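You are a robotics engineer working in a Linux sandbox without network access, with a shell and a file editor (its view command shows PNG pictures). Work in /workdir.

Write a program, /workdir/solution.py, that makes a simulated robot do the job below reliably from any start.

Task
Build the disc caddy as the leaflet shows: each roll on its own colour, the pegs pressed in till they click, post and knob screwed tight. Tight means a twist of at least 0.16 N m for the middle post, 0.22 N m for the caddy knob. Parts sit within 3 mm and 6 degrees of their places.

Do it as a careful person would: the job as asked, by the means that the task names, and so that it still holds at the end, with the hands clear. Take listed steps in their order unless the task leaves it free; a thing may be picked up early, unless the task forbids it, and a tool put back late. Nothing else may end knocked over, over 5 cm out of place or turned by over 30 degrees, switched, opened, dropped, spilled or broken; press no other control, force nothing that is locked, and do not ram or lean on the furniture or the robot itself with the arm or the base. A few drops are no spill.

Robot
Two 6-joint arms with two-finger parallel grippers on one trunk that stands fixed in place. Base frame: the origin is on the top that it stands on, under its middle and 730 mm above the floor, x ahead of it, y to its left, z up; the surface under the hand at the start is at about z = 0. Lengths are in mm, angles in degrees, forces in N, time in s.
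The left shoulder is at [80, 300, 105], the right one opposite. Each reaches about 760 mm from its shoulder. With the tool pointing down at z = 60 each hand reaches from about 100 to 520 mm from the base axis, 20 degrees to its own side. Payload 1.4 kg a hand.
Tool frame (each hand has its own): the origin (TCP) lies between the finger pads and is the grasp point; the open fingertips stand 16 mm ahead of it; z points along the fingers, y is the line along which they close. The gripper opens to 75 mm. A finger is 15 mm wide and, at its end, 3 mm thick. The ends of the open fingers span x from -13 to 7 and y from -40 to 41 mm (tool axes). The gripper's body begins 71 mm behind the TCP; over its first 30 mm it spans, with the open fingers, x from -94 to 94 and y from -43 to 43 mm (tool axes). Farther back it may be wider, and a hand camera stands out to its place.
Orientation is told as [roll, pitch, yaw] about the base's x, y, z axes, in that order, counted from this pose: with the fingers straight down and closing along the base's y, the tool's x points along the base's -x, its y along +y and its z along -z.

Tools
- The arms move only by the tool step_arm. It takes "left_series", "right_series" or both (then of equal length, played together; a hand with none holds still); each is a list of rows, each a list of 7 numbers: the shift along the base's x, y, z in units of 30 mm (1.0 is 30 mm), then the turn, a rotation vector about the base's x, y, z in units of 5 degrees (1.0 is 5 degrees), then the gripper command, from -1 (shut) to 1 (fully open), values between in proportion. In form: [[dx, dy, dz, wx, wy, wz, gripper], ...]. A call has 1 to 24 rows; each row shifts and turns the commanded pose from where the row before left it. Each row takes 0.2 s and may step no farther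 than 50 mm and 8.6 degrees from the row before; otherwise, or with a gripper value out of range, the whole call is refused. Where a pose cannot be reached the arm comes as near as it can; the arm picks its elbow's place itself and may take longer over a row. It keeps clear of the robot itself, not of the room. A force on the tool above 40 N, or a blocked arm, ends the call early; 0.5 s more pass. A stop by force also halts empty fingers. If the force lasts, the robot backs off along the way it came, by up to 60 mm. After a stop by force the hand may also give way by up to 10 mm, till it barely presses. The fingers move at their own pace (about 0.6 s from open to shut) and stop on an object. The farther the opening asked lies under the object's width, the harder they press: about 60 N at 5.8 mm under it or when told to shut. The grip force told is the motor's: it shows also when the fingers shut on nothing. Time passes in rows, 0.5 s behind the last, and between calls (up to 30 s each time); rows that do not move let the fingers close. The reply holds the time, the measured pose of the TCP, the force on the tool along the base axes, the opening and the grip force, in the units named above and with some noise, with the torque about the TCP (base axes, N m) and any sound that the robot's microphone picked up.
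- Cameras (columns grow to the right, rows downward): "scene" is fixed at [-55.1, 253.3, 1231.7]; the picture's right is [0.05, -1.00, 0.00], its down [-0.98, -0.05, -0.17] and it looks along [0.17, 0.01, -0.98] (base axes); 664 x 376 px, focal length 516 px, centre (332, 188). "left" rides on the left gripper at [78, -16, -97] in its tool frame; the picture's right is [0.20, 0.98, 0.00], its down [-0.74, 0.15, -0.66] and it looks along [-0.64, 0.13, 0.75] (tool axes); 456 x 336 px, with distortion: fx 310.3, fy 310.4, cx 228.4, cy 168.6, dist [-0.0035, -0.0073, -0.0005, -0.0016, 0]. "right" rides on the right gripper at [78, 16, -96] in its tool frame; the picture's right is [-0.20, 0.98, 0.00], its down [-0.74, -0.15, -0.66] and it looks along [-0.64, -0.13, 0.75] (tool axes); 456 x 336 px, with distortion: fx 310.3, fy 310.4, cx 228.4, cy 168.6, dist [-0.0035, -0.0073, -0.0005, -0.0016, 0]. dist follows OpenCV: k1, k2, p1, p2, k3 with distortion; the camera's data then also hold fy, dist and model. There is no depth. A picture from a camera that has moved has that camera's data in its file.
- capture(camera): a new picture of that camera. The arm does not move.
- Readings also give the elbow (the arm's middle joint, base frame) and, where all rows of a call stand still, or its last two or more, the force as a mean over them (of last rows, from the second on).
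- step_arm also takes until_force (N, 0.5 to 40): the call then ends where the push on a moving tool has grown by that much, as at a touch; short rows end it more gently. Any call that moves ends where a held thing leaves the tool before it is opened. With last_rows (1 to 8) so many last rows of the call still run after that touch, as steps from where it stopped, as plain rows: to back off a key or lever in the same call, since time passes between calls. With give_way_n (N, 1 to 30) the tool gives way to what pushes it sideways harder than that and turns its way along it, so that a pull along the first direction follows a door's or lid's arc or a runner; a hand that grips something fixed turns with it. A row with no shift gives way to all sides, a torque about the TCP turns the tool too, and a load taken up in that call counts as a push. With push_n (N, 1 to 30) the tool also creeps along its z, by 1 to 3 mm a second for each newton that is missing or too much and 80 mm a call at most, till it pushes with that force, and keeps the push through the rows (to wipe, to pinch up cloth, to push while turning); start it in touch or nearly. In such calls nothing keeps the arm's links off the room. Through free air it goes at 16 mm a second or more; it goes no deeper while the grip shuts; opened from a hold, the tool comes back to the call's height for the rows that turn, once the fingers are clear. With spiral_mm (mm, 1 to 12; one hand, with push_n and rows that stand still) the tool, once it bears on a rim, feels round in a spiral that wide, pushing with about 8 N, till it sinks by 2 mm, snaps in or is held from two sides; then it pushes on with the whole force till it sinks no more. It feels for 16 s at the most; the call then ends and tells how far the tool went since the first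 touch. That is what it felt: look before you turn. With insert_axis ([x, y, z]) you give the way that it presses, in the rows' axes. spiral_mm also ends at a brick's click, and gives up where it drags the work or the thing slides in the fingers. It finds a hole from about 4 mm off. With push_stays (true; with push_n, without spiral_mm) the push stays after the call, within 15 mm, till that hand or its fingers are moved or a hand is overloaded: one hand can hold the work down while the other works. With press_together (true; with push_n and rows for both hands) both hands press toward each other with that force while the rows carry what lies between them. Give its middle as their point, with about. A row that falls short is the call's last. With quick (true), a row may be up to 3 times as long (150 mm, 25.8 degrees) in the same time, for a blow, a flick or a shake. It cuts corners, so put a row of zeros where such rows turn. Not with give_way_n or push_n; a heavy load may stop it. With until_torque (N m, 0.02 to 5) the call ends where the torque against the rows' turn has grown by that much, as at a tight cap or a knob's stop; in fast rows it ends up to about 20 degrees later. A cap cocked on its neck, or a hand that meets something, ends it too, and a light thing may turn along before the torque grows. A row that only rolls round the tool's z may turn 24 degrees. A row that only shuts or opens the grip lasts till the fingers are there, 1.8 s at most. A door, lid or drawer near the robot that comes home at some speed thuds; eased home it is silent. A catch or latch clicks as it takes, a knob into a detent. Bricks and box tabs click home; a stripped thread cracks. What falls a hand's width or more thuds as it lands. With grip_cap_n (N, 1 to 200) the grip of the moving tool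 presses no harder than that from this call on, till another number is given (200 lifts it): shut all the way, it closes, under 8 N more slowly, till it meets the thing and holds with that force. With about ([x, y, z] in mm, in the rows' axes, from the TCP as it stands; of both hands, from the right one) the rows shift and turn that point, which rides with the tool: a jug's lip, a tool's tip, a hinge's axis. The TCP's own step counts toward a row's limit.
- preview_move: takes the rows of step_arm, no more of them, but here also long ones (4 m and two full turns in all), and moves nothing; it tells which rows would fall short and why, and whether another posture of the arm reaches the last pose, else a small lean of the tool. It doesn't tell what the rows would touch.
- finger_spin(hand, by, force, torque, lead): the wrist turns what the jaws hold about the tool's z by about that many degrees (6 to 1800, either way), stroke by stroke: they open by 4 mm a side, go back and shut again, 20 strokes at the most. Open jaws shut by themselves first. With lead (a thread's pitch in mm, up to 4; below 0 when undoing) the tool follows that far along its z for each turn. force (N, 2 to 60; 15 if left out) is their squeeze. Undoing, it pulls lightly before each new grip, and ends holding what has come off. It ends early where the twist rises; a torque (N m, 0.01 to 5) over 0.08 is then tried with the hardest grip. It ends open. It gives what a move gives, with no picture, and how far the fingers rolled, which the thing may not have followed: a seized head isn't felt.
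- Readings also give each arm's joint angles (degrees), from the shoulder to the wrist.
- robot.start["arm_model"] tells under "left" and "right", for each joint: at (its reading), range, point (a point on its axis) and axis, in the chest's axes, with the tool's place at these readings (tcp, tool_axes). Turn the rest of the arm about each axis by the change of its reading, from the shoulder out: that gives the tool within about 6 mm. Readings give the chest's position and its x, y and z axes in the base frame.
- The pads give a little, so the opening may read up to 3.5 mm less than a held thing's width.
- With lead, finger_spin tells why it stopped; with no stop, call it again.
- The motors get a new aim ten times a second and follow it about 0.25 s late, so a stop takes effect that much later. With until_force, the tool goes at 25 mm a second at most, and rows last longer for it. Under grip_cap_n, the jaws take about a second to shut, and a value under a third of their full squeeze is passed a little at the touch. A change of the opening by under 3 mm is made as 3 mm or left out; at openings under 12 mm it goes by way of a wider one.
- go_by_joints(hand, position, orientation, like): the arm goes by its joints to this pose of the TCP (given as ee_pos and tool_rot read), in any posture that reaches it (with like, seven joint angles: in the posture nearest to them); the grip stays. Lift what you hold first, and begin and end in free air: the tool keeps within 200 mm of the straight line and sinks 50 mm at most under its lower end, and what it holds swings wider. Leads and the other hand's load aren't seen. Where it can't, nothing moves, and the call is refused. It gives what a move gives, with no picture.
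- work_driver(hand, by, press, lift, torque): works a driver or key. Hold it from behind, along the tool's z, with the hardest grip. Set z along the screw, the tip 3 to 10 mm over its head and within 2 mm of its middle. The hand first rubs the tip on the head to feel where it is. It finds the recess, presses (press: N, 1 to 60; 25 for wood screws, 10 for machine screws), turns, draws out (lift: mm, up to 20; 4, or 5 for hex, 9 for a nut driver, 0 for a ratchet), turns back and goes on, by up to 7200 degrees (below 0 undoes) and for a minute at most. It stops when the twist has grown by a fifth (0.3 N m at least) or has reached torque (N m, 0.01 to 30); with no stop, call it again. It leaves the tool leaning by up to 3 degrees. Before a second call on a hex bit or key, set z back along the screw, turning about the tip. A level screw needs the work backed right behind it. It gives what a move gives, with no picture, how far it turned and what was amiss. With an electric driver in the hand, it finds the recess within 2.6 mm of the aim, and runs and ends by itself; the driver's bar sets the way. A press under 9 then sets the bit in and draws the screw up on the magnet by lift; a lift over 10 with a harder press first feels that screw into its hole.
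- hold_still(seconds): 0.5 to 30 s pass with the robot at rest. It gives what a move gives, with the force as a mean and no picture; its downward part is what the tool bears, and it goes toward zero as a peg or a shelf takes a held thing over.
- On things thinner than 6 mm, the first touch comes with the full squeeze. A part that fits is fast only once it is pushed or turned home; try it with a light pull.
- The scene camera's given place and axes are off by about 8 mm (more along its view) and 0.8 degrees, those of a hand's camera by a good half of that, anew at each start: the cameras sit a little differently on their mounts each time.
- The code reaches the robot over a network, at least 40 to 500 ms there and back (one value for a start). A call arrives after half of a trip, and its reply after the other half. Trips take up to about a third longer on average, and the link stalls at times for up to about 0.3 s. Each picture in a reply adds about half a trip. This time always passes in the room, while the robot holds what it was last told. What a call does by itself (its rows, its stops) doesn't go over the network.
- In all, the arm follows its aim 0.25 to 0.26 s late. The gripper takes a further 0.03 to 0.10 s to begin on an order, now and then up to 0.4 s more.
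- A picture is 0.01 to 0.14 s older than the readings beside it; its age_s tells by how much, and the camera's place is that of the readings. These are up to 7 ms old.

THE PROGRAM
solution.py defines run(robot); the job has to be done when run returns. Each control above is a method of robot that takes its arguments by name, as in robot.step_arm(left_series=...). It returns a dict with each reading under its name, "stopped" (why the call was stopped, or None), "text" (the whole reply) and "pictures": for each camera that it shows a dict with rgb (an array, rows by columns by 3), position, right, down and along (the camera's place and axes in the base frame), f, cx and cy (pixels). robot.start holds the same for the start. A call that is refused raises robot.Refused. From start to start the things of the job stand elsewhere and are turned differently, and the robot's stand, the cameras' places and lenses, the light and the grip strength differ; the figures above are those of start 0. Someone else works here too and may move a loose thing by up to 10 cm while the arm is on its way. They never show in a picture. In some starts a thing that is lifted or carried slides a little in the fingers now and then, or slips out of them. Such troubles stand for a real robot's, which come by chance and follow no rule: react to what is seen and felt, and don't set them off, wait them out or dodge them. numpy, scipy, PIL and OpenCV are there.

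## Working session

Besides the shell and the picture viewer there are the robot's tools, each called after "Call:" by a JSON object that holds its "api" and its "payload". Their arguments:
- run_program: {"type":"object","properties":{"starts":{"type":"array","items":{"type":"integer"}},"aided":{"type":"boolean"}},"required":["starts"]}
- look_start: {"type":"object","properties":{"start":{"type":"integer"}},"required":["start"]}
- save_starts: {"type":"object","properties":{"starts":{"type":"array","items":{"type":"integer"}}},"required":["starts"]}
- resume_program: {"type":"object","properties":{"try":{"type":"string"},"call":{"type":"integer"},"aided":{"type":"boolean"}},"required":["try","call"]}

Start 0 reads:
time: 0.0
left_ee_pos: [396.7, 296.5, 128.2]
left_tool_rot: [-0.2, 0.9, 0.0]
left_ft_force: [0.2, 0.0, 0.3]
left_wrist_torque: [0.0, 0.0, -0.04]
left_opening: 75.0
left_finger_force: 0.1
left_joint angles: [0.4, 25.5, 0.0, 72.8, 82.7, 89.8, 0.4]
left_elbow: [194.0, 298.9, 342.9]
right_ee_pos: [398.1, -296.6, 121.8]
right_tool_rot: [0.3, 1.2, 0.1]
right_ft_force: [-0.3, -0.7, 0.2]
right_wrist_torque: [0.02, 0.03, 0.01]
right_opening: 75.0
right_finger_force: 0.2
right_joint angles: [0.4, 26.0, 0.0, 73.5, 81.7, 89.7, 0.3]
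right_elbow: [195.9, -298.9, 341.9]
chest position: [0.2, -0.0, 104.8]
chest axes: [[1.0, 0.0, 0.0], [0.0, 1.0, 0.0], [0.0, 0.0, 1.0]]
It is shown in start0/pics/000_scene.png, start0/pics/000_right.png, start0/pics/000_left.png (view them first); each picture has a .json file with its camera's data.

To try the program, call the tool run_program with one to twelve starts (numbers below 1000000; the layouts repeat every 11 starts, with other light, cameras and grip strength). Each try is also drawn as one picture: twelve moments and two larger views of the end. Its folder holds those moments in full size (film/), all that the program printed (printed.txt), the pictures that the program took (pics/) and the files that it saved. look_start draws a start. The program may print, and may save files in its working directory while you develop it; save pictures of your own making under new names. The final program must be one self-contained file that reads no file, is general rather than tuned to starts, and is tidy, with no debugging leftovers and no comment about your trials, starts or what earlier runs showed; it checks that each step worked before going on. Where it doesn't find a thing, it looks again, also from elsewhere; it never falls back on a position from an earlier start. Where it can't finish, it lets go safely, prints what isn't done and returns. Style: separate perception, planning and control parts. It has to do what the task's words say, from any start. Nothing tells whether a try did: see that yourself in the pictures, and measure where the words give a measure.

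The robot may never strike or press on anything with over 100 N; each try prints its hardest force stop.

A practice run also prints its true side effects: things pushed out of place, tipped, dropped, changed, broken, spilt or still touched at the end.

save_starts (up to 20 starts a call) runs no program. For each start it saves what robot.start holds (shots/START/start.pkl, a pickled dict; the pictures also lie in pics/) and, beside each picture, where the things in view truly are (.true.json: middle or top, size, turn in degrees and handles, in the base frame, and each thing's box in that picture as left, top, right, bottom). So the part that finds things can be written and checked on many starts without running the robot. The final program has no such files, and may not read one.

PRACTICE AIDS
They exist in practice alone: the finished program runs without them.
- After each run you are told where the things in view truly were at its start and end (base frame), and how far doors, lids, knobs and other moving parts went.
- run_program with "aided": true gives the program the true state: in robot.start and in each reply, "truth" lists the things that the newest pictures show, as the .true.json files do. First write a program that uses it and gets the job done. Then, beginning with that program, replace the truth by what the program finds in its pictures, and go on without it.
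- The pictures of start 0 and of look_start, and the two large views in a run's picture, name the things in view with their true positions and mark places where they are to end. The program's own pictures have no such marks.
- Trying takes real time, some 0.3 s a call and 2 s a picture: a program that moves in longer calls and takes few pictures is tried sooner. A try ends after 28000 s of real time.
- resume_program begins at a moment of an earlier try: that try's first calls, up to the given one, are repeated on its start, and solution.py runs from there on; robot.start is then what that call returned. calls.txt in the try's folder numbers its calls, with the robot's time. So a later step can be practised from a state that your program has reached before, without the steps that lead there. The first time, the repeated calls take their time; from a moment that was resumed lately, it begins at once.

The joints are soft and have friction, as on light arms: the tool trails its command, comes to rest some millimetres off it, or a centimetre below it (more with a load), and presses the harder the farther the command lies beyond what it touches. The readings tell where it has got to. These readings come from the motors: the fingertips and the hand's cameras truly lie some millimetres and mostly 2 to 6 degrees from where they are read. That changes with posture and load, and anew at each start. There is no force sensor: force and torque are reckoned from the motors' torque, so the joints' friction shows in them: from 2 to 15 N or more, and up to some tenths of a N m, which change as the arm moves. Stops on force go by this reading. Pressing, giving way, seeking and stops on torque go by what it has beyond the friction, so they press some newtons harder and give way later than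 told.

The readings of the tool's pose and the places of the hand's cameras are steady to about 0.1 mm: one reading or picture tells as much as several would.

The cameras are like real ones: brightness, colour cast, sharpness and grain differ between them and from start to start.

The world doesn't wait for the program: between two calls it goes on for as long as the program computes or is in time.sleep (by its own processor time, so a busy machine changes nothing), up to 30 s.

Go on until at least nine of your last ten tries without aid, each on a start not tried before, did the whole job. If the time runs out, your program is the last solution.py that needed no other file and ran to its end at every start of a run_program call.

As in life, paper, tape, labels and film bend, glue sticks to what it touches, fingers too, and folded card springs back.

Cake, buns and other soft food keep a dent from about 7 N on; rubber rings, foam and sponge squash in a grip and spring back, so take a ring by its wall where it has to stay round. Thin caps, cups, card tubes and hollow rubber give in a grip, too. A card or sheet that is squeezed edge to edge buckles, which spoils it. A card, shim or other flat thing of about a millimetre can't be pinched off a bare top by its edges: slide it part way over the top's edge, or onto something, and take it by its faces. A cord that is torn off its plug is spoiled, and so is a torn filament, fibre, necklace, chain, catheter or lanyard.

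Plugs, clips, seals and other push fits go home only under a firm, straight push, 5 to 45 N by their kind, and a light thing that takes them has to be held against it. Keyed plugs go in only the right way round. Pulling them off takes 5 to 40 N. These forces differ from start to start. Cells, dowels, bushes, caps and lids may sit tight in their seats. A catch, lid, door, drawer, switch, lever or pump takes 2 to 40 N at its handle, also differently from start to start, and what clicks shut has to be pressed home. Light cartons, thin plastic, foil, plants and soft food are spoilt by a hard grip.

```bash
cd /workdir; ls -laR . | head -50; cat start0/pics/*.json; nproc; python3 -V; python3 -c "import cv2, scipy, numpy; print(cv2.__version__, scipy.__version__, numpy.__version__)"
```

```text
.:
total 16
drwxr-xr-x  4 agent agent 4096 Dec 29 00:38 .
drwxr-xr-x 22 root  root  4096 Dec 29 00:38 ..
drwxr-xr-x  2 agent agent 4096 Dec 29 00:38 pics
drwxr-xr-x  3 agent agent 4096 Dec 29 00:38 start0

./pics:
total 8
drwxr-xr-x 2 agent agent 4096 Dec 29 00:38 .
drwxr-xr-x 4 agent agent 4096 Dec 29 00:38 ..

./start0:
total 12
drwxr-xr-x 3 agent agent 4096 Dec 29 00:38 .
drwxr-xr-x 4 agent agent 4096 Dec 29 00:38 ..
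drwxr-xr-x 2 agent agent 4096 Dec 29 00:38 pics

./start0/pics:
total 732
drwxr-xr-x 2 agent agent   4096 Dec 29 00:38 .
drwxr-xr-x 3 agent agent   4096 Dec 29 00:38 ..
-rw-r--r-- 1 agent agent    273 Jan  1  1970 000_left.json
-rw-r--r-- 1 agent agent 171329 Jan  1  1970 000_left.png
-rw-r--r-- 1 agent agent    277 Jan  1  1970 000_right.json
-rw-r--r-- 1 agent agent 181061 Jan  1  1970 000_right.png
-rw-r--r-- 1 agent agent    196 Jan  1  1970 000_scene.json
-rw-r--r-- 1 agent agent 371540 Jan  1  1970 000_scene.png
{"position": [320.1, 281.6, 225.5], "right": [-0.2041, 0.979, 0.0001], "down": [0.7482, 0.1558, 0.645], "along": [0.6314, 0.1317, -0.7642], "f": 310.3, "cx": 228.4, "cy": 168.6, "fy": 310.4, "dist": [-0.0035, -0.0073, -0.0005, -0.0016, 0], "model": "radial", "age_s": 0.13}{"position": [321.5, -281.3, 220.3], "right": [0.2009, 0.9796, 0.0027], "down": [0.7512, -0.1558, 0.6414], "along": [0.6288, -0.1269, -0.7672], "f": 310.3, "cx": 228.4, "cy": 168.6, "fy": 310.4, "dist": [-0.0035, -0.0073, -0.0005, -0.0016, 0], "model": "radial", "age_s": 0.13}{"position": [-55.1, 253.3, 1231.7], "right": [0.0547, -0.9985, 0.0], "down": [-0.9833, -0.0538, -0.1739], "along": [0.1737, 0.0095, -0.9848], "f": 516.5, "cx": 332.0, "cy": 188.0, "age_s": 0.128}2
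Python 3.13.15
4.12.0 1.16.1 2.3.5
```

View /workdir/start0/pics/000_scene.png

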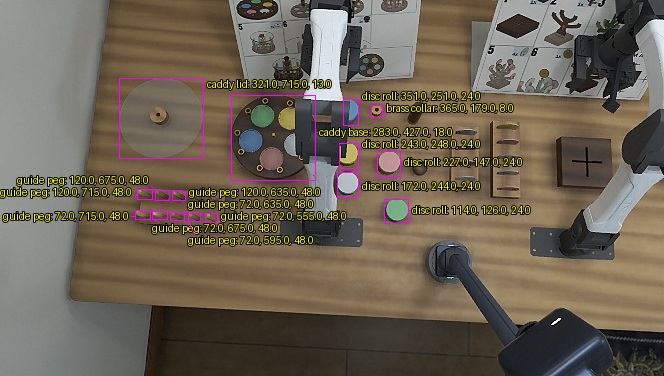

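View /workdir/start0/pics/000_right.png

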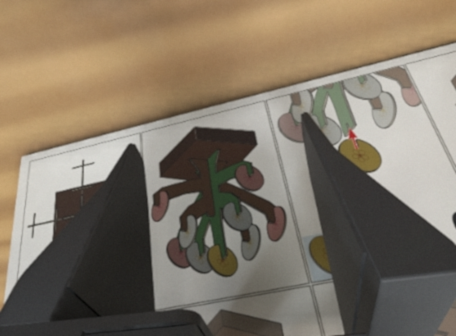

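View /workdir/start0/pics/000_left.png

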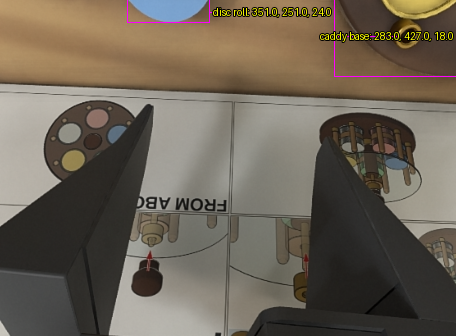

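Call:
{"api": "save_starts", "payload": {"starts": [0,1,2,3,4,5,6,7,8,9,10,11,12,13,14,15,16,17,18,19]}}

```text
shots/0: start.pkl, pics/000_scene.true.json, pics/000_right.true.json, pics/000_left.true.json
shots/1: start.pkl, pics/000_scene.true.json, pics/000_right.true.json, pics/000_left.true.json
shots/2: start.pkl, pics/000_scene.true.json, pics/000_right.true.json, pics/000_left.true.json
shots/3: start.pkl, pics/000_scene.true.json, pics/000_right.true.json, pics/000_left.true.json
shots/4: start.pkl, pics/000_scene.true.json, pics/000_right.true.json, pics/000_left.true.json
shots/5: start.pkl, pics/000_scene.true.json, pics/000_right.true.json, pics/000_left.true.json
shots/6: start.pkl, pics/000_scene.true.json, pics/000_right.true.json, pics/000_left.true.json
shots/7: start.pkl, pics/000_scene.true.json, pics/000_right.true.json, pics/000_left.true.json
shots/8: start.pkl, pics/000_scene.true.json, pics/000_right.true.json, pics/000_left.true.json
shots/9: start.pkl, pics/000_scene.true.json, pics/000_right.true.json, pics/000_left.true.json
shots/10: start.pkl, pics/000_scene.true.json, pics/000_right.true.json, pics/000_left.true.json
shots/11: start.pkl, pics/000_scene.true.json, pics/000_right.true.json, pics/000_left.true.json
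shots/12: start.pkl, pics/000_scene.true.json, pics/000_right.true.json, pics/000_left.true.json
shots/13: start.pkl, pics/000_scene.true.json, pics/000_right.true.json, pics/000_left.true.json
shots/14: start.pkl, pics/000_scene.true.json, pics/000_right.true.json, pics/000_left.true.json
shots/15: start.pkl, pics/000_scene.true.json, pics/000_right.true.json, pics/000_left.true.json
shots/16: start.pkl, pics/000_scene.true.json, pics/000_right.true.json, pics/000_left.true.json
shots/17: start.pkl, pics/000_scene.true.json, pics/000_right.true.json, pics/000_left.true.json
shots/18: start.pkl, pics/000_scene.true.json, pics/000_right.true.json, pics/000_left.true.json
shots/19: start.pkl, pics/000_scene.true.json, pics/000_right.true.json, pics/000_left.true.json
```

Call:
{"api": "look_start", "payload": {"start": 1}}

```text
time: 0.0
left_ee_pos: [396.5, 296.9, 117.4]
left_tool_rot: [-0.3, 0.9, 0.1]
left_ft_force: [-0.4, 0.2, -0.7]
left_wrist_torque: [0.02, 0.02, 0.01]
left_opening: 75.0
left_finger_force: 0.0
left_joint angles: [0.4, 25.2, 0.0, 75.7, 80.1, 89.7, 0.4]
left_elbow: [192.1, 299.1, 344.0]
right_ee_pos: [397.2, -296.5, 121.8]
right_tool_rot: [0.2, 1.3, 0.0]
right_ft_force: [0.5, 0.0, -0.1]
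right_wrist_torque: [-0.03, -0.02, 0.02]
right_opening: 75.0
right_finger_force: 0.1
right_joint angles: [0.4, 25.9, 0.0, 73.7, 81.8, 89.7, 0.4]
right_elbow: [195.1, -298.9, 342.8]
chest position: [-0.1, 0.0, 105.0]
chest axes: [[1.0, 0.0, 0.0], [0.0, 1.0, 0.0], [0.0, 0.0, 1.0]]
pictures: runs/002_start1/pics/000_scene.png, runs/002_start1/pics/000_right.png, runs/002_start1/pics/000_left.png
```

```bash
cd /workdir; ls shots/0 shots/0/pics; cat shots/0/pics/000_scene.true.json; echo; cat shots/0/pics/000_left.true.json; python3 -c "
import pickle
s=pickle.load(open('shots/0/start.pkl','rb'))
for k,v in s.items():
    if k=='pictures':
        for c,p in v.items(): print(c,{a:(b if a!='rgb' else b.shape) for a,b in p.items()})
    else: print(k,repr(v))
"
```

```text
shots/0:
pics
start.pkl

shots/0/pics:
000_left.json
000_left.png
000_left.true.json
000_right.json
000_right.png
000_right.true.json
000_scene.json
000_scene.png
000_scene.true.json
{"time_s": 0.0, "things": [{"name": "caddy base", "centre": [283.0, 427.0, 18.0], "size": [212.0, 212.0, 36.0], "yaw": -92.0, "tilt": 0, "foot_top_z": [0.0, 36.0], "box": [231, 95, 315, 180]}, {"name": "disc roll", "centre": [227.0, 147.0, 24.0], "size": [50.0, 50.0, 48.0], "yaw": 96.0, "tilt": 0, "foot_top_z": [0.0, 48.0], "box": [377, 151, 400, 176]}, {"name": "disc roll", "centre": [172.0, 244.0, 24.0], "size": [50.0, 50.0, 48.0], "yaw": 96.0, "tilt": 0, "foot_top_z": [0.0, 48.0], "box": [337, 172, 358, 196]}, {"name": "disc roll", "centre": [243.0, 248.0, 24.0], "size": [50.0, 50.0, 48.0], "yaw": 85.0, "tilt": 0, "foot_top_z": [0.0, 48.0], "box": [339, 143, 358, 168]}, {"name": "disc roll", "centre": [114.0, 126.0, 24.0], "size": [50.0, 50.0, 48.0], "yaw": 86.0, "tilt": 0, "foot_top_z": [0.0, 48.0], "box": [384, 199, 408,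 223]}, {"name": "disc roll", "centre": [351.0, 251.0, 24.0], "size": [50.0, 50.0, 48.0], "yaw": 100.0, "tilt": 0, "foot_top_z": [0.0, 48.0], "box": [343, 99, 358, 125]}, {"name": "caddy lid", "centre": [321.0, 715.0, 13.0], "size": [208.0, 208.0, 26.0], "yaw": 97.0, "tilt": 0, "foot_top_z": [0.0, 26.0], "handles": [[321.0, 715.0, 16.0]], "box": [119, 78, 203, 158]}, {"name": "brass collar", "centre": [365.0, 179.0, 8.0], "size": [26.0, 26.0, 16.0], "yaw": 81.0, "tilt": 0, "foot_top_z": [0.0, 16.0], "box": [371, 105, 382, 117]}, {"name": "guide peg", "centre": [72.0, 715.0, 48.0], "size": [12.0, 12.0, 81.0], "yaw": 90.0, "tilt": 0, "foot_top_z": [8.0, 89.0], "box": [135, 210, 150, 219]}, {"name": "guide peg", "centre": [72.0, 675.0, 48.0], "size": [12.0, 12.0, 81.0], "yaw": 90.0, "tilt": 0, "foot_top_z": [8.0, 89.0], "box": [152, 211, 167, 219]}, {"name": "guide peg", "centre": [72.0, 635.0, 48.0], "size": [12.0, 12.0, 81.0], "yaw": 90.0, "tilt": 0, "foot_top_z": [8.0, 89.0], "box": [170, 212, 184, 220]}, {"name": "guide peg", "centre": [72.0, 595.0, 48.0], "size": [12.0, 12.0, 81.0], "yaw": 90.0, "tilt": 0, "foot_top_z": [8.0, 89.0], "box": [188, 212, 200, 221]}, {"name": "guide peg", "centre": [72.0, 555.0, 48.0], "size": [12.0, 12.0, 81.0], "yaw": 90.0, "tilt": 0, "foot_top_z": [8.0, 89.0], "box": [205, 213, 217, 222]}, {"name": "guide peg", "centre": [120.0, 715.0, 48.0], "size": [12.0, 12.0, 81.0], "yaw": 90.0, "tilt": 0, "foot_top_z": [8.0, 89.0], "box": [137, 189, 152, 199]}, {"name": "guide peg", "centre": [120.0, 675.0, 48.0], "size": [12.0, 12.0, 81.0], "yaw": 90.0, "tilt": 0, "foot_top_z": [8.0, 89.0], "box": [155, 190, 169, 200]}, {"name": "guide peg", "centre": [120.0, 635.0, 48.0], "size": [12.0, 12.0, 81.0], "yaw": 90.0, "tilt": 0, "foot_top_z": [8.0, 89.0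], "box": [172, 191, 185, 200]}]}
{"time_s": 0.0, "things": [{"name": "caddy base", "centre": [283.0, 427.0, 18.0], "size": [212.0, 212.0, 36.0], "yaw": -92.0, "tilt": 0, "foot_top_z": [0.0, 36.0], "box": [334, -2, 459, 76]}, {"name": "disc roll", "centre": [227.0, 147.0, 24.0], "size": [50.0, 50.0, 48.0], "yaw": 96.0, "tilt": 0, "foot_top_z": [0.0, 48.0]}, {"name": "disc roll", "centre": [172.0, 244.0, 24.0], "size": [50.0, 50.0, 48.0], "yaw": 96.0, "tilt": 0, "foot_top_z": [0.0, 48.0]}, {"name": "disc roll", "centre": [243.0, 248.0, 24.0], "size": [50.0, 50.0, 48.0], "yaw": 85.0, "tilt": 0, "foot_top_z": [0.0, 48.0]}, {"name": "disc roll", "centre": [114.0, 126.0, 24.0], "size": [50.0, 50.0, 48.0], "yaw": 86.0, "tilt": 0, "foot_top_z": [0.0, 48.0]}, {"name": "disc roll", "centre": [351.0, 251.0, 24.0], "size": [50.0, 50.0, 48.0], "yaw": 100.0, "tilt": 0, "foot_top_z": [0.0, 48.0], "box": [127, -2, 209, 22]}, {"name": "caddy lid", "centre": [321.0, 715.0, 13.0], "size": [208.0, 208.0, 26.0], "yaw": 97.0, "tilt": 0, "foot_top_z": [0.0, 26.0], "handles": [[321.0, 715.0, 16.0]]}, {"name": "brass collar", "centre": [365.0, 179.0, 8.0], "size": [26.0, 26.0, 16.0], "yaw": 81.0, "tilt": 0, "foot_top_z": [0.0, 16.0]}, {"name": "guide peg", "centre": [72.0, 715.0, 48.0], "size": [12.0, 12.0, 81.0], "yaw": 90.0, "tilt": 0, "foot_top_z": [8.0, 89.0]}, {"name": "guide peg", "centre": [72.0, 675.0, 48.0], "size": [12.0, 12.0, 81.0], "yaw": 90.0, "tilt": 0, "foot_top_z": [8.0, 89.0]}, {"name": "guide peg", "centre": [72.0, 635.0, 48.0], "size": [12.0, 12.0, 81.0], "yaw": 90.0, "tilt": 0, "foot_top_z": [8.0, 89.0]}, {"name": "guide peg", "centre": [72.0, 595.0, 48.0], "size": [12.0, 12.0, 81.0], "yaw": 90.0, "tilt": 0, "foot_top_z": [8.0, 89.0]}, {"name": "guide peg", "centre": [72.0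, 555.0, 48.0], "size": [12.0, 12.0, 81.0], "yaw": 90.0, "tilt": 0, "foot_top_z": [8.0, 89.0]}, {"name": "guide peg", "centre": [120.0, 715.0, 48.0], "size": [12.0, 12.0, 81.0], "yaw": 90.0, "tilt": 0, "foot_top_z": [8.0, 89.0]}, {"name": "guide peg", "centre": [120.0, 675.0, 48.0], "size": [12.0, 12.0, 81.0], "yaw": 90.0, "tilt": 0, "foot_top_z": [8.0, 89.0]}, {"name": "guide peg", "centre": [120.0, 635.0, 48.0], "size": [12.0, 12.0, 81.0], "yaw": 90.0, "tilt": 0, "foot_top_z": [8.0, 89.0]}]}stopped None
text 'time: 0.0\nleft_ee_pos: [396.7, 296.5, 128.2]\nleft_tool_rot: [-0.2, 0.9, 0.0]\nleft_ft_force: [0.2, 0.0, 0.3]\nleft_wrist_torque: [0.0, 0.0, -0.04]\nleft_opening: 75.0\nleft_finger_force: 0.1\nleft_joint angles: [0.4, 25.5, 0.0, 72.8, 82.7, 89.8, 0.4]\nleft_elbow: [194.0, 298.9, 342.9]\nright_ee_pos: [398.1, -296.6, 121.8]\nright_tool_rot: [0.3, 1.2, 0.1]\nright_ft_force: [-0.3, -0.7, 0.2]\nright_wrist_torque: [0.02, 0.03, 0.01]\nright_opening: 75.0\nright_finger_force: 0.2\nright_joint angles: [0.4, 26.0, 0.0, 73.5, 81.7, 89.7, 0.3]\nright_elbow: [195.9, -298.9, 341.9]\nchest position: [0.2, -0.0, 104.8]\nchest axes: [[1.0, 0.0, 0.0], [0.0, 1.0, 0.0], [0.0, 0.0, 1.0]]'
time 0.0
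left_ee_pos [396.7, 296.5, 128.2]
left_tool_rot [-0.2, 0.9, 0.0]
left_ft_force [0.2, 0.0, 0.3]
left_wrist_torque [0.0, 0.0, -0.04]
left_opening 75.0
left_finger_force 0.1
left_joint angles [0.4, 25.5, 0.0, 72.8, 82.7, 89.8, 0.4]
left_elbow [194.0, 298.9, 342.9]
right_ee_pos [398.1, -296.6, 121.8]
right_tool_rot [0.3, 1.2, 0.1]
right_ft_force [-0.3, -0.7, 0.2]
right_wrist_torque [0.02, 0.03, 0.01]
right_opening 75.0
right_finger_force 0.2
right_joint angles [0.4, 26.0, 0.0, 73.5, 81.7, 89.7, 0.3]
right_elbow [195.9, -298.9, 341.9]
chest position [0.2, -0.0, 104.8]
chest axes [[1.0, 0.0, 0.0], [0.0, 1.0, 0.0], [0.0, 0.0, 1.0]]
scene {'position': array([ -55.1,  253.3, 1231.7]), 'right': array([ 0.0547, -0.9985,  0.    ]), 'down': array([-0.9833, -0.0538, -0.1739]), 'along': array([ 0.1737,  0.0095, -0.9848]), 'f': 516.5, 'cx': 332.0, 'cy': 188.0, 'age_s': 0.128, 'rgb': (376, 664, 3)}
right {'position': array([ 321.5, -281.3,  220.3]), 'right': array([0.2009, 0.9796, 0.0027]), 'down': array([ 0.7512, -0.1558,  0.6414]), 'along': array([ 0.6288, -0.1269, -0.7672]), 'f': 310.3, 'cx': 228.4, 'cy': 168.6, 'fy': 310.4, 'dist': array([-0.0035, -0.0073, -0.0005, -0.0016,  0.    ]), 'model': 'radial', 'age_s': 0.13, 'rgb': (336, 456, 3)}
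left {'position': array([320.1, 281.6, 225.5]), 'right': array([-2.041e-01,  9.790e-01,  1.000e-04]), 'down': array([0.7482, 0.1558, 0.645 ]), 'along': array([ 0.6314,  0.1317, -0.7642]), 'f': 310.3, 'cx': 228.4, 'cy': 168.6, 'fy': 310.4, 'dist': array([-0.0035, -0.0073, -0.0005, -0.0016,  0.    ]), 'model': 'radial', 'age_s': 0.13, 'rgb': (336, 456, 3)}
arm_model {'left': {'at': [0.42, 25.47, 0.0, 72.75, 82.7, 89.75, 0.42], 'range': [[-148.0, 173.0], [-88.0, 118.0], [0.0, 0.0], [2.0, 175.0], [-88.0, 88.0], [2.0, 178.0], [-118.0, 118.0]], 'point': [[60.0, 300.0, -40.9], [80.0, 299.8, 0.0], [80.0, 299.8, 0.0], [193.5, 299.0, 238.4], [444.6, 297.2, 262.7], [482.9, 296.9, 188.1], [442.8, 297.1, 153.4]], 'axis': [[0.0, 0.0, -1.0], [0.0073, 1.0, 0.0], [0.0, 0.0, 0.0], [0.0073, 1.0, 0.0], [0.0073, 1.0, 0.0], [0.9998, -0.0073, -0.0162], [0.0163, 0.0042, 0.9999]], 'slides': [False, False, False, False, False, False, False], 'tcp': [396.7, 296.5, 23.1], 'tool_axes': [[-0.9999, 0.0, 0.0163], [-0.0001, 1.0, -0.0042], [-0.0163, -0.0042, -0.9999]]}, 'right': {'at': [0.38, 25.95, 0.0, 73.52, 81.67, 89.69, 0.31], 'range': [[-148.0, 173.0], [-88.0, 118.0], [0.0, 0.0], [2.0, 175.0], [-88.0, 88.0], [2.0, 178.0], [-118.0, 118.0]], 'point': [[60.0, -300.0, -40.9], [80.0, -299.8, 0.0], [80.0, -299.8, 0.0], [195.5, -299.1, 237.4], [447.1, -297.4, 256.3], [485.1, -297.2, 181.5], [444.9, -297.3, 147.0]], 'axis': [[0.0, 0.0, 1.0], [-0.0066, 1.0, 0.0], [0.0, 0.0, 0.0], [-0.0066, 1.0, 0.0], [-0.0066, 1.0, 0.0], [-0.9998, -0.0066, 0.0201], [-0.0201, 0.0054, -0.9998]], 'slides': [False, False, False, False, False, False, False], 'tcp': [398.2, -296.6, 16.9], 'tool_axes': [[-0.9998, -0.0011, 0.0201], [-0.001, 1.0, 0.0054], [-0.0201, 0.0054, -0.9998]]}}
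```

View /workdir/runs/002_start1/pics/000_scene.png

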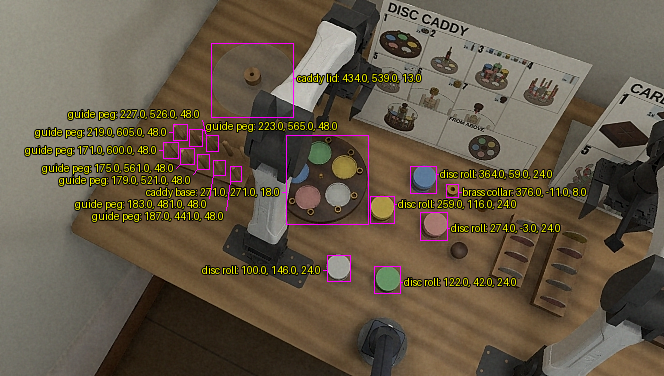

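```bash
cd /workdir; mkdir -p tmp; python3 -c "
import pickle, json, numpy as np, cv2
ims=[]
for i in range(20):
    s=pickle.load(open(f'shots/{i}/start.pkl','rb'))
    p=s['pictures']['scene']
    print(i,p['position'],p['right'],p['along'],p['f'],p['rgb'].shape, s['pictures']['left']['f'],s['pictures']['left']['rgb'].shape, s['left_ee_pos'], s['right_ee_pos'])
    im=p['rgb'][:,:,::-1].copy()
    cv2.putText(im,str(i),(5,25),0,1,(0,255,255),2)
    ims.append(im)
for k in range(0,12,6):
    cv2.imwrite(f'tmp/m{k}.png',np.vstack([np.hstack(ims[k+2*j:k+2*j+2]) for j in range(3)]))
for i in range(12):
    t=json.load(open(f'shots/{i}/pics/000_scene.true.json'))
    print(i)
    for th in t['things']:
        print('   ',th['name'],th['centre'],th['size'],th['yaw'])
"
```

```text
0 [ -55.1  253.3 1231.7] [ 0.0547 -0.9985  0.    ] [ 0.1737  0.0095 -0.9848] 516.5 (376, 664, 3) 310.3 (336, 456, 3) [396.7, 296.5, 128.2] [398.1, -296.6, 121.8]
1 [ -51.7   87.9 1097.4] [ 0.442 -0.897  0.   ] [ 0.279   0.1375 -0.9504] 493.8 (376, 664, 3) 310.3 (336, 456, 3) [396.5, 296.9, 117.4] [397.2, -296.5, 121.8]
2 [-641.5 -544.2  976.4] [ 0.6651 -0.7468  0.    ] [ 0.6167  0.5492 -0.5639] 516.5 (376, 664, 3) 310.3 (336, 456, 3) [398.2, 296.4, 108.4] [397.4, -296.6, 126.1]
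3 [-651.7 -490.7 1000.5] [ 0.6284 -0.7779  0.    ] [ 0.6197  0.5007 -0.6044] 516.5 (376, 664, 3) 310.3 (336, 456, 3) [398.4, 296.2, 117.8] [394.4, -296.8, 123.6]
4 [-193.7 -363.5  873.8] [ 0.756  -0.6546  0.    ] [ 0.466   0.5382 -0.7023] 516.5 (376, 664, 3) 310.3 (336, 456, 3) [397.8, 296.8, 106.0] [397.3, -297.0, 122.3]
5 [  26.7  -65.5 1096.4] [ 0.8467 -0.5321  0.    ] [ 0.1798  0.286  -0.9412] 422.0 (376, 664, 3) 310.3 (336, 456, 3) [395.9, 296.9, 118.9] [392.7, -297.2, 124.6]
6 [-201.7 -681.1 1144.5] [ 0.9121 -0.4099  0.    ] [ 0.2874  0.6396 -0.7129] 516.5 (376, 664, 3) 310.3 (336, 456, 3) [396.7, 296.5, 116.7] [397.4, -296.4, 121.6]
7 [-141.5 -291.8  953.3] [ 0.844  -0.5363  0.    ] [ 0.3305  0.5202 -0.7875] 439.2 (376, 664, 3) 310.3 (336, 456, 3) [397.5, 296.8, 120.6] [396.7, -297.1, 122.3]
8 [-194.  -311.9  925.2] [ 0.8029 -0.5961  0.    ] [ 0.3626  0.4883 -0.7938] 471.8 (376, 664, 3) 310.3 (336, 456, 3) [397.4, 296.4, 125.7] [396.3, -296.7, 122.2]
9 [-317.4 -506.1  636.5] [ 0.7255 -0.6882  0.    ] [ 0.5702  0.6011 -0.56  ] 516.5 (376, 664, 3) 310.3 (336, 456, 3) [396.8, 296.5, 111.3] [397.7, -296.2, 122.7]
10 [-335.8 -678.4 1066.4] [ 0.8467 -0.5321  0.    ] [ 0.3896  0.62   -0.6811] 516.5 (376, 664, 3) 310.3 (336, 456, 3) [397.0, 296.8, 116.8] [397.0, -296.8, 121.8]
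11 [ -21.2 -498.2  906.7] [ 0.9778 -0.2095  0.    ] [ 0.1586  0.7402 -0.6534] 516.5 (376, 664, 3) 310.3 (336, 456, 3) [396.8, 296.7, 128.0] [398.0, -296.4, 122.0]
12 [ -256.5 -1370.7   715.5] [ 0.9523 -0.3053  0.    ] [ 0.2894  0.9028 -0.318 ] 516.5 (376, 664, 3) 310.3 (336, 456, 3) [396.0, 296.7, 117.4] [397.2, -296.5, 121.8]
13 [-756.4 -653.  1412.8] [ 0.7359 -0.6771  0.    ] [ 0.5052  0.5491 -0.6658] 516.5 (376, 664, 3) 310.3 (336, 456, 3) [397.8, 296.6, 108.2] [397.4, -297.0, 125.9]
14 [-404.7 -324.4 1290.6] [ 0.7395 -0.6731  0.    ] [ 0.3958  0.4348 -0.8089] 516.5 (376, 664, 3) 310.3 (336, 456, 3) [398.8, 296.4, 118.0] [394.2, -296.9, 123.4]
15 [-258.5 -359.8  835.5] [ 0.7975 -0.6033  0.    ] [ 0.441   0.5831 -0.6823] 516.5 (376, 664, 3) 310.3 (336, 456, 3) [397.7, 297.1, 106.0] [397.3, -296.9, 122.0]
16 [-124.7 -140.9 1413.1] [ 0.778  -0.6283  0.    ] [ 0.2387  0.2956 -0.925 ] 516.5 (376, 664, 3) 310.3 (336, 456, 3) [396.4, 296.9, 118.8] [392.4, -297.0, 124.6]
17 [-757.6 -918.2 1168.6] [ 0.7646 -0.6445  0.    ] [ 0.532   0.6311 -0.5646] 516.5 (376, 664, 3) 310.3 (336, 456, 3) [396.3, 296.7, 116.4] [397.3, -296.4, 121.5]
18 [-157.8 -118.7 1410.9] [ 0.7538 -0.6571  0.    ] [ 0.2438  0.2797 -0.9286] 516.5 (376, 664, 3) 310.3 (336, 456, 3) [397.8, 296.7, 120.6] [396.7, -296.9, 121.7]
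19 [-298.4 -424.3 1247.9] [ 0.7939 -0.6081  0.    ] [ 0.3455  0.4511 -0.8229] 516.5 (376, 664, 3) 310.3 (336, 456, 3) [397.4, 296.6, 125.6] [396.0, -296.7, 122.2]
0
    caddy base [283.0, 427.0, 18.0] [212.0, 212.0, 36.0] -92.0
    disc roll [227.0, 147.0, 24.0] [50.0, 50.0, 48.0] 96.0
    disc roll [172.0, 244.0, 24.0] [50.0, 50.0, 48.0] 96.0
    disc roll [243.0, 248.0, 24.0] [50.0, 50.0, 48.0] 85.0
    disc roll [114.0, 126.0, 24.0] [50.0, 50.0, 48.0] 86.0
    disc roll [351.0, 251.0, 24.0] [50.0, 50.0, 48.0] 100.0
    caddy lid [321.0, 715.0, 13.0] [208.0, 208.0, 26.0] 97.0
    brass collar [365.0, 179.0, 8.0] [26.0, 26.0, 16.0] 81.0
    guide peg [72.0, 715.0, 48.0] [12.0, 12.0, 81.0] 90.0
    guide peg [72.0, 675.0, 48.0] [12.0, 12.0, 81.0] 90.0
    guide peg [72.0, 635.0, 48.0] [12.0, 12.0, 81.0] 90.0
    guide peg [72.0, 595.0, 48.0] [12.0, 12.0, 81.0] 90.0
    guide peg [72.0, 555.0, 48.0] [12.0, 12.0, 81.0] 90.0
    guide peg [120.0, 715.0, 48.0] [12.0, 12.0, 81.0] 90.0
    guide peg [120.0, 675.0, 48.0] [12.0, 12.0, 81.0] 90.0
    guide peg [120.0, 635.0, 48.0] [12.0, 12.0, 81.0] 90.0
1
    caddy base [271.0, 271.0, 18.0] [212.0, 212.0, 36.0] -95.0
    disc roll [274.0, -3.0, 24.0] [50.0, 50.0, 48.0] 86.0
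    disc roll [100.0, 146.0, 24.0] [50.0, 50.0, 48.0] 88.0
    disc roll [259.0, 116.0, 24.0] [50.0, 50.0, 48.0] 91.0
    disc roll [122.0, 42.0, 24.0] [50.0, 50.0, 48.0] 100.0
    disc roll [364.0, 59.0, 24.0] [50.0, 50.0, 48.0] 64.0
    caddy lid [434.0, 539.0, 13.0] [208.0, 208.0, 26.0] 82.0
    brass collar [376.0, -11.0, 8.0] [26.0, 26.0, 16.0] 64.0
    guide peg [171.0, 600.0, 48.0] [12.0, 12.0, 81.0] 96.0
    guide peg [175.0, 561.0, 48.0] [12.0, 12.0, 81.0] 96.0
    guide peg [179.0, 521.0, 48.0] [12.0, 12.0, 81.0] 96.0
    guide peg [183.0, 481.0, 48.0] [12.0, 12.0, 81.0] 96.0
    guide peg [187.0, 441.0, 48.0] [12.0, 12.0, 81.0] 96.0
    guide peg [219.0, 605.0, 48.0] [12.0, 12.0, 81.0] 96.0
    guide peg [223.0, 565.0, 48.0] [12.0, 12.0, 81.0] 96.0
    guide peg [227.0, 526.0, 48.0] [12.0, 12.0, 81.0] 96.0
2
    caddy base [322.0, 357.0, 18.0] [212.0, 212.0, 36.0] -95.0
    disc roll [296.0, 115.0, 24.0] [50.0, 50.0, 48.0] 97.0
    disc roll [134.0, 224.0, 24.0] [50.0, 50.0, 48.0] 99.0
    disc roll [214.0, 187.0, 24.0] [50.0, 50.0, 48.0] 93.0
    disc roll [107.0, 121.0, 24.0] [50.0, 50.0, 48.0] 54.0
    disc roll [320.0, 184.0, 24.0] [50.0, 50.0, 48.0] 91.0
    caddy lid [427.0, 602.0, 13.0] [208.0, 208.0, 26.0] 86.0
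    brass collar [354.0, 70.0, 8.0] [26.0, 26.0, 16.0] 82.0
    guide peg [164.0, 708.0, 48.0] [12.0, 12.0, 81.0] 75.0
    guide peg [154.0, 670.0, 48.0] [12.0, 12.0, 81.0] 75.0
    guide peg [144.0, 631.0, 48.0] [12.0, 12.0, 81.0] 75.0
    guide peg [133.0, 593.0, 48.0] [12.0, 12.0, 81.0] 75.0
    guide peg [123.0, 554.0, 48.0] [12.0, 12.0, 81.0] 75.0
    guide peg [211.0, 696.0, 48.0] [12.0, 12.0, 81.0] 75.0
    guide peg [200.0, 657.0, 48.0] [12.0, 12.0, 81.0] 75.0
    guide peg [190.0, 619.0, 48.0] [12.0, 12.0, 81.0] 75.0
3
    caddy base [297.0, 276.0, 18.0] [212.0, 212.0, 36.0] -91.0
    disc roll [321.0, 17.0, 24.0] [50.0, 50.0, 48.0] 86.0
    disc roll [115.0, 109.0, 24.0] [50.0, 50.0, 48.0] 126.0
    disc roll [290.0, 112.0, 24.0] [50.0, 50.0, 48.0] 83.0
    disc roll [209.0, 62.0, 24.0] [50.0, 50.0, 48.0] 102.0
    disc roll [372.0, 121.0, 24.0] [50.0, 50.0, 48.0] 73.0
    caddy lid [401.0, 532.0, 13.0] [208.0, 208.0, 26.0] 95.0
    brass collar [393.0, 35.0, 8.0] [26.0, 26.0, 16.0] 101.0
    guide peg [146.0, 588.0, 48.0] [12.0, 12.0, 81.0] 95.0
    guide peg [149.0, 548.0, 48.0] [12.0, 12.0, 81.0] 95.0
    guide peg [153.0, 508.0, 48.0] [12.0, 12.0, 81.0] 95.0
    guide peg [156.0, 468.0, 48.0] [12.0, 12.0, 81.0] 95.0
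    guide peg [160.0, 429.0, 48.0] [12.0, 12.0, 81.0] 95.0
    guide peg [194.0, 592.0, 48.0] [12.0, 12.0, 81.0] 95.0
    guide peg [197.0, 552.0, 48.0] [12.0, 12.0, 81.0] 95.0
    guide peg [201.0, 512.0, 48.0] [12.0, 12.0, 81.0] 95.0
4
    caddy base [318.0, 265.0, 18.0] [212.0, 212.0, 36.0] -88.0
    disc roll [307.0, -5.0, 24.0] [50.0, 50.0, 48.0] 89.0
    disc roll [124.0, 135.0, 24.0] [50.0, 50.0, 48.0] 84.0
    disc roll [205.0, 107.0, 24.0] [50.0, 50.0, 48.0] 104.0
    disc roll [221.0, -4.0, 24.0] [50.0, 50.0, 48.0] 100.0
    disc roll [295.0, 74.0, 24.0] [50.0, 50.0, 48.0] 96.0
    caddy lid [432.0, 516.0, 13.0] [208.0, 208.0, 26.0] 93.0
    brass collar [397.0, 6.0, 8.0] [26.0, 26.0, 16.0] 122.0
    guide peg [171.0, 592.0, 48.0] [12.0, 12.0, 81.0] 66.0
    guide peg [155.0, 556.0, 48.0] [12.0, 12.0, 81.0] 66.0
    guide peg [138.0, 519.0, 48.0] [12.0, 12.0, 81.0] 66.0
    guide peg [122.0, 483.0, 48.0] [12.0, 12.0, 81.0] 66.0
    guide peg [105.0, 447.0, 48.0] [12.0, 12.0, 81.0] 66.0
    guide peg [215.0, 573.0, 48.0] [12.0, 12.0, 81.0] 66.0
    guide peg [199.0, 536.0, 48.0] [12.0, 12.0, 81.0] 66.0
    guide peg [182.0, 500.0, 48.0] [12.0, 12.0, 81.0] 66.0
5
    caddy base [298.0, 257.0, 18.0] [212.0, 212.0, 36.0] -81.0
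    disc roll [337.0, -38.0, 24.0] [50.0, 50.0, 48.0] 119.0
    disc roll [122.0, 160.0, 24.0] [50.0, 50.0, 48.0] 117.0
    disc roll [252.0, 74.0, 24.0] [50.0, 50.0, 48.0] 88.0
    disc roll [156.0, 62.0, 24.0] [50.0, 50.0, 48.0] 56.0
    disc roll [370.0, 69.0, 24.0] [50.0, 50.0, 48.0] 111.0
    caddy lid [414.0, 531.0, 13.0] [208.0, 208.0, 26.0] 82.0
    brass collar [436.0, 86.0, 8.0] [26.0, 26.0, 16.0] 100.0
    guide peg [184.0, 581.0, 48.0] [12.0, 12.0, 81.0] 58.0
    guide peg [163.0, 548.0, 48.0] [12.0, 12.0, 81.0] 58.0
    guide peg [141.0, 514.0, 48.0] [12.0, 12.0, 81.0] 58.0
    guide peg [120.0, 480.0, 48.0] [12.0, 12.0, 81.0] 58.0
    guide peg [98.0, 447.0, 48.0] [12.0, 12.0, 81.0] 58.0
    guide peg [225.0, 556.0, 48.0] [12.0, 12.0, 81.0] 58.0
    guide peg [203.0, 522.0, 48.0] [12.0, 12.0, 81.0] 58.0
    guide peg [182.0, 488.0, 48.0] [12.0, 12.0, 81.0] 58.0
6
    caddy base [248.0, 312.0, 18.0] [212.0, 212.0, 36.0] -97.0
    disc roll [270.0, 44.0, 24.0] [50.0, 50.0, 48.0] 84.0
    disc roll [156.0, 136.0, 24.0] [50.0, 50.0, 48.0] 78.0
    disc roll [254.0, 148.0, 24.0] [50.0, 50.0, 48.0] 94.0
    disc roll [190.0, 52.0, 24.0] [50.0, 50.0, 48.0] 84.0
    disc roll [374.0, 140.0, 24.0] [50.0, 50.0, 48.0] 101.0
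    caddy lid [385.0, 576.0, 13.0] [208.0, 208.0, 26.0] 86.0
    brass collar [352.0, 52.0, 8.0] [26.0, 26.0, 16.0] 107.0
    guide peg [95.0, 658.0, 48.0] [12.0, 12.0, 81.0] 104.0
    guide peg [105.0, 619.0, 48.0] [12.0, 12.0, 81.0] 104.0
    guide peg [114.0, 581.0, 48.0] [12.0, 12.0, 81.0] 104.0
    guide peg [124.0, 542.0, 48.0] [12.0, 12.0, 81.0] 104.0
    guide peg [134.0, 503.0, 48.0] [12.0, 12.0, 81.0] 104.0
    guide peg [141.0, 670.0, 48.0] [12.0, 12.0, 81.0] 104.0
    guide peg [151.0, 631.0, 48.0] [12.0, 12.0, 81.0] 104.0
    guide peg [161.0, 592.0, 48.0] [12.0, 12.0, 81.0] 104.0
7
    caddy base [281.0, 265.0, 18.0] [212.0, 212.0, 36.0] -92.0
    disc roll [305.0, 21.0, 24.0] [50.0, 50.0, 48.0] 81.0
    disc roll [94.0, 136.0, 24.0] [50.0, 50.0, 48.0] 126.0
    disc roll [303.0, 98.0, 24.0] [50.0, 50.0, 48.0] 82.0
    disc roll [195.0, -8.0, 24.0] [50.0, 50.0, 48.0] 98.0
    disc roll [392.0, 84.0, 24.0] [50.0, 50.0, 48.0] 108.0
    caddy lid [406.0, 522.0, 13.0] [208.0, 208.0, 26.0] 89.0
    brass collar [399.0, 4.0, 8.0] [26.0, 26.0, 16.0] 110.0
    guide peg [208.0, 626.0, 48.0] [12.0, 12.0, 81.0] 69.0
    guide peg [194.0, 589.0, 48.0] [12.0, 12.0, 81.0] 69.0
    guide peg [180.0, 552.0, 48.0] [12.0, 12.0, 81.0] 69.0
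    guide peg [165.0, 514.0, 48.0] [12.0, 12.0, 81.0] 69.0
    guide peg [151.0, 477.0, 48.0] [12.0, 12.0, 81.0] 69.0
    guide peg [253.0, 609.0, 48.0] [12.0, 12.0, 81.0] 69.0
    guide peg [239.0, 572.0, 48.0] [12.0, 12.0, 81.0] 69.0
    guide peg [224.0, 534.0, 48.0] [12.0, 12.0, 81.0] 69.0
8
    caddy base [283.0, 153.0, 18.0] [212.0, 212.0, 36.0] -83.0
    disc roll [295.0, -97.0, 24.0] [50.0, 50.0, 48.0] 89.0
    disc roll [106.0, 83.0, 24.0] [50.0, 50.0, 48.0] 96.0
    disc roll [264.0, -15.0, 24.0] [50.0, 50.0, 48.0] 115.0
    disc roll [159.0, -103.0, 24.0] [50.0, 50.0, 48.0] 69.0
    disc roll [368.0, -12.0, 24.0] [50.0, 50.0, 48.0] 88.0
    caddy lid [419.0, 441.0, 13.0] [208.0, 208.0, 26.0] 86.0
    brass collar [385.0, -79.0, 8.0] [26.0, 26.0, 16.0] 109.0
    guide peg [146.0, 507.0, 48.0] [12.0, 12.0, 81.0] 112.0
    guide peg [161.0, 470.0, 48.0] [12.0, 12.0, 81.0] 112.0
    guide peg [207.0, 359.0, 48.0] [12.0, 12.0, 81.0] 112.0
    guide peg [190.0, 525.0, 48.0] [12.0, 12.0, 81.0] 112.0
    guide peg [205.0, 488.0, 48.0] [12.0, 12.0, 81.0] 112.0
    guide peg [251.0, 377.0, 48.0] [12.0, 12.0, 81.0] 112.0
    middle post [316.0, -195.0, 72.0] [28.0, 28.0, 143.0] 84.0
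    caddy knob [261.0, -208.0, 19.0] [36.0, 36.0, 37.0] 105.0
9
    caddy base [260.0, 47.0, 18.0] [212.0, 212.0, 36.0] -88.0
    disc roll [294.0, -179.0, 24.0] [50.0, 50.0, 48.0] 75.0
    disc roll [154.0, -114.0, 24.0] [50.0, 50.0, 48.0] 102.0
    disc roll [291.0, -107.0, 24.0] [50.0, 50.0, 48.0] 88.0
    disc roll [168.0, -195.0, 24.0] [50.0, 50.0, 48.0] 83.0
    disc roll [396.0, -104.0, 24.0] [50.0, 50.0, 48.0] 94.0
    caddy lid [482.0, 301.0, 13.0] [208.0, 208.0, 26.0] 99.0
    brass collar [375.0, -166.0, 8.0] [26.0, 26.0, 16.0] 85.0
    guide peg [200.0, 376.0, 48.0] [12.0, 12.0, 81.0] 74.0
    guide peg [189.0, 338.0, 48.0] [12.0, 12.0, 81.0] 74.0
    guide peg [177.0, 299.0, 48.0] [12.0, 12.0, 81.0] 74.0
    guide peg [166.0, 261.0, 48.0] [12.0, 12.0, 81.0] 74.0
    guide peg [155.0, 222.0, 48.0] [12.0, 12.0, 81.0] 74.0
    guide peg [246.0, 362.0, 48.0] [12.0, 12.0, 81.0] 74.0
    guide peg [235.0, 324.0, 48.0] [12.0, 12.0, 81.0] 74.0
    guide peg [223.0, 286.0, 48.0] [12.0, 12.0, 81.0] 74.0
10
    caddy base [297.0, 262.0, 18.0] [212.0, 212.0, 36.0] -93.0
    disc roll [290.0, 10.0, 24.0] [50.0, 50.0, 48.0] 77.0
    disc roll [125.0, 133.0, 24.0] [50.0, 50.0, 48.0] 101.0
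    disc roll [273.0, 84.0, 24.0] [50.0, 50.0, 48.0] 86.0
    disc roll [187.0, 2.0, 24.0] [50.0, 50.0, 48.0] 50.0
    disc roll [384.0, 95.0, 24.0] [50.0, 50.0, 48.0] 72.0
    caddy lid [433.0, 531.0, 13.0] [208.0, 208.0, 26.0] 90.0
    brass collar [352.0, -2.0, 8.0] [26.0, 26.0, 16.0] 79.0
    guide peg [121.0, 588.0, 48.0] [12.0, 12.0, 81.0] 108.0
    guide peg [133.0, 550.0, 48.0] [12.0, 12.0, 81.0] 108.0
    guide peg [146.0, 512.0, 48.0] [12.0, 12.0, 81.0] 108.0
    guide peg [158.0, 474.0, 48.0] [12.0, 12.0, 81.0] 108.0
    guide peg [167.0, 603.0, 48.0] [12.0, 12.0, 81.0] 108.0
    guide peg [179.0, 565.0, 48.0] [12.0, 12.0, 81.0] 108.0
    guide peg [191.0, 527.0, 48.0] [12.0, 12.0, 81.0] 108.0
    middle post [436.0, -24.0, 72.0] [28.0, 28.0, 143.0] 111.0
11
    caddy base [283.0, 427.0, 18.0] [212.0, 212.0, 36.0] -92.0
    disc roll [227.0, 147.0, 24.0] [50.0, 50.0, 48.0] 96.0
    disc roll [172.0, 244.0, 24.0] [50.0, 50.0, 48.0] 96.0
    disc roll [243.0, 248.0, 24.0] [50.0, 50.0, 48.0] 85.0
    disc roll [114.0, 126.0, 24.0] [50.0, 50.0, 48.0] 86.0
    disc roll [351.0, 251.0, 24.0] [50.0, 50.0, 48.0] 100.0
    caddy lid [321.0, 715.0, 13.0] [208.0, 208.0, 26.0] 97.0
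    brass collar [365.0, 179.0, 8.0] [26.0, 26.0, 16.0] 81.0
    guide peg [72.0, 715.0, 48.0] [12.0, 12.0, 81.0] 90.0
    guide peg [72.0, 675.0, 48.0] [12.0, 12.0, 81.0] 90.0
    guide peg [72.0, 635.0, 48.0] [12.0, 12.0, 81.0] 90.0
    guide peg [72.0, 595.0, 48.0] [12.0, 12.0, 81.0] 90.0
    guide peg [72.0, 555.0, 48.0] [12.0, 12.0, 81.0] 90.0
    guide peg [120.0, 715.0, 48.0] [12.0, 12.0, 81.0] 90.0
    guide peg [120.0, 675.0, 48.0] [12.0, 12.0, 81.0] 90.0
    guide peg [120.0, 635.0, 48.0] [12.0, 12.0, 81.0] 90.0
```

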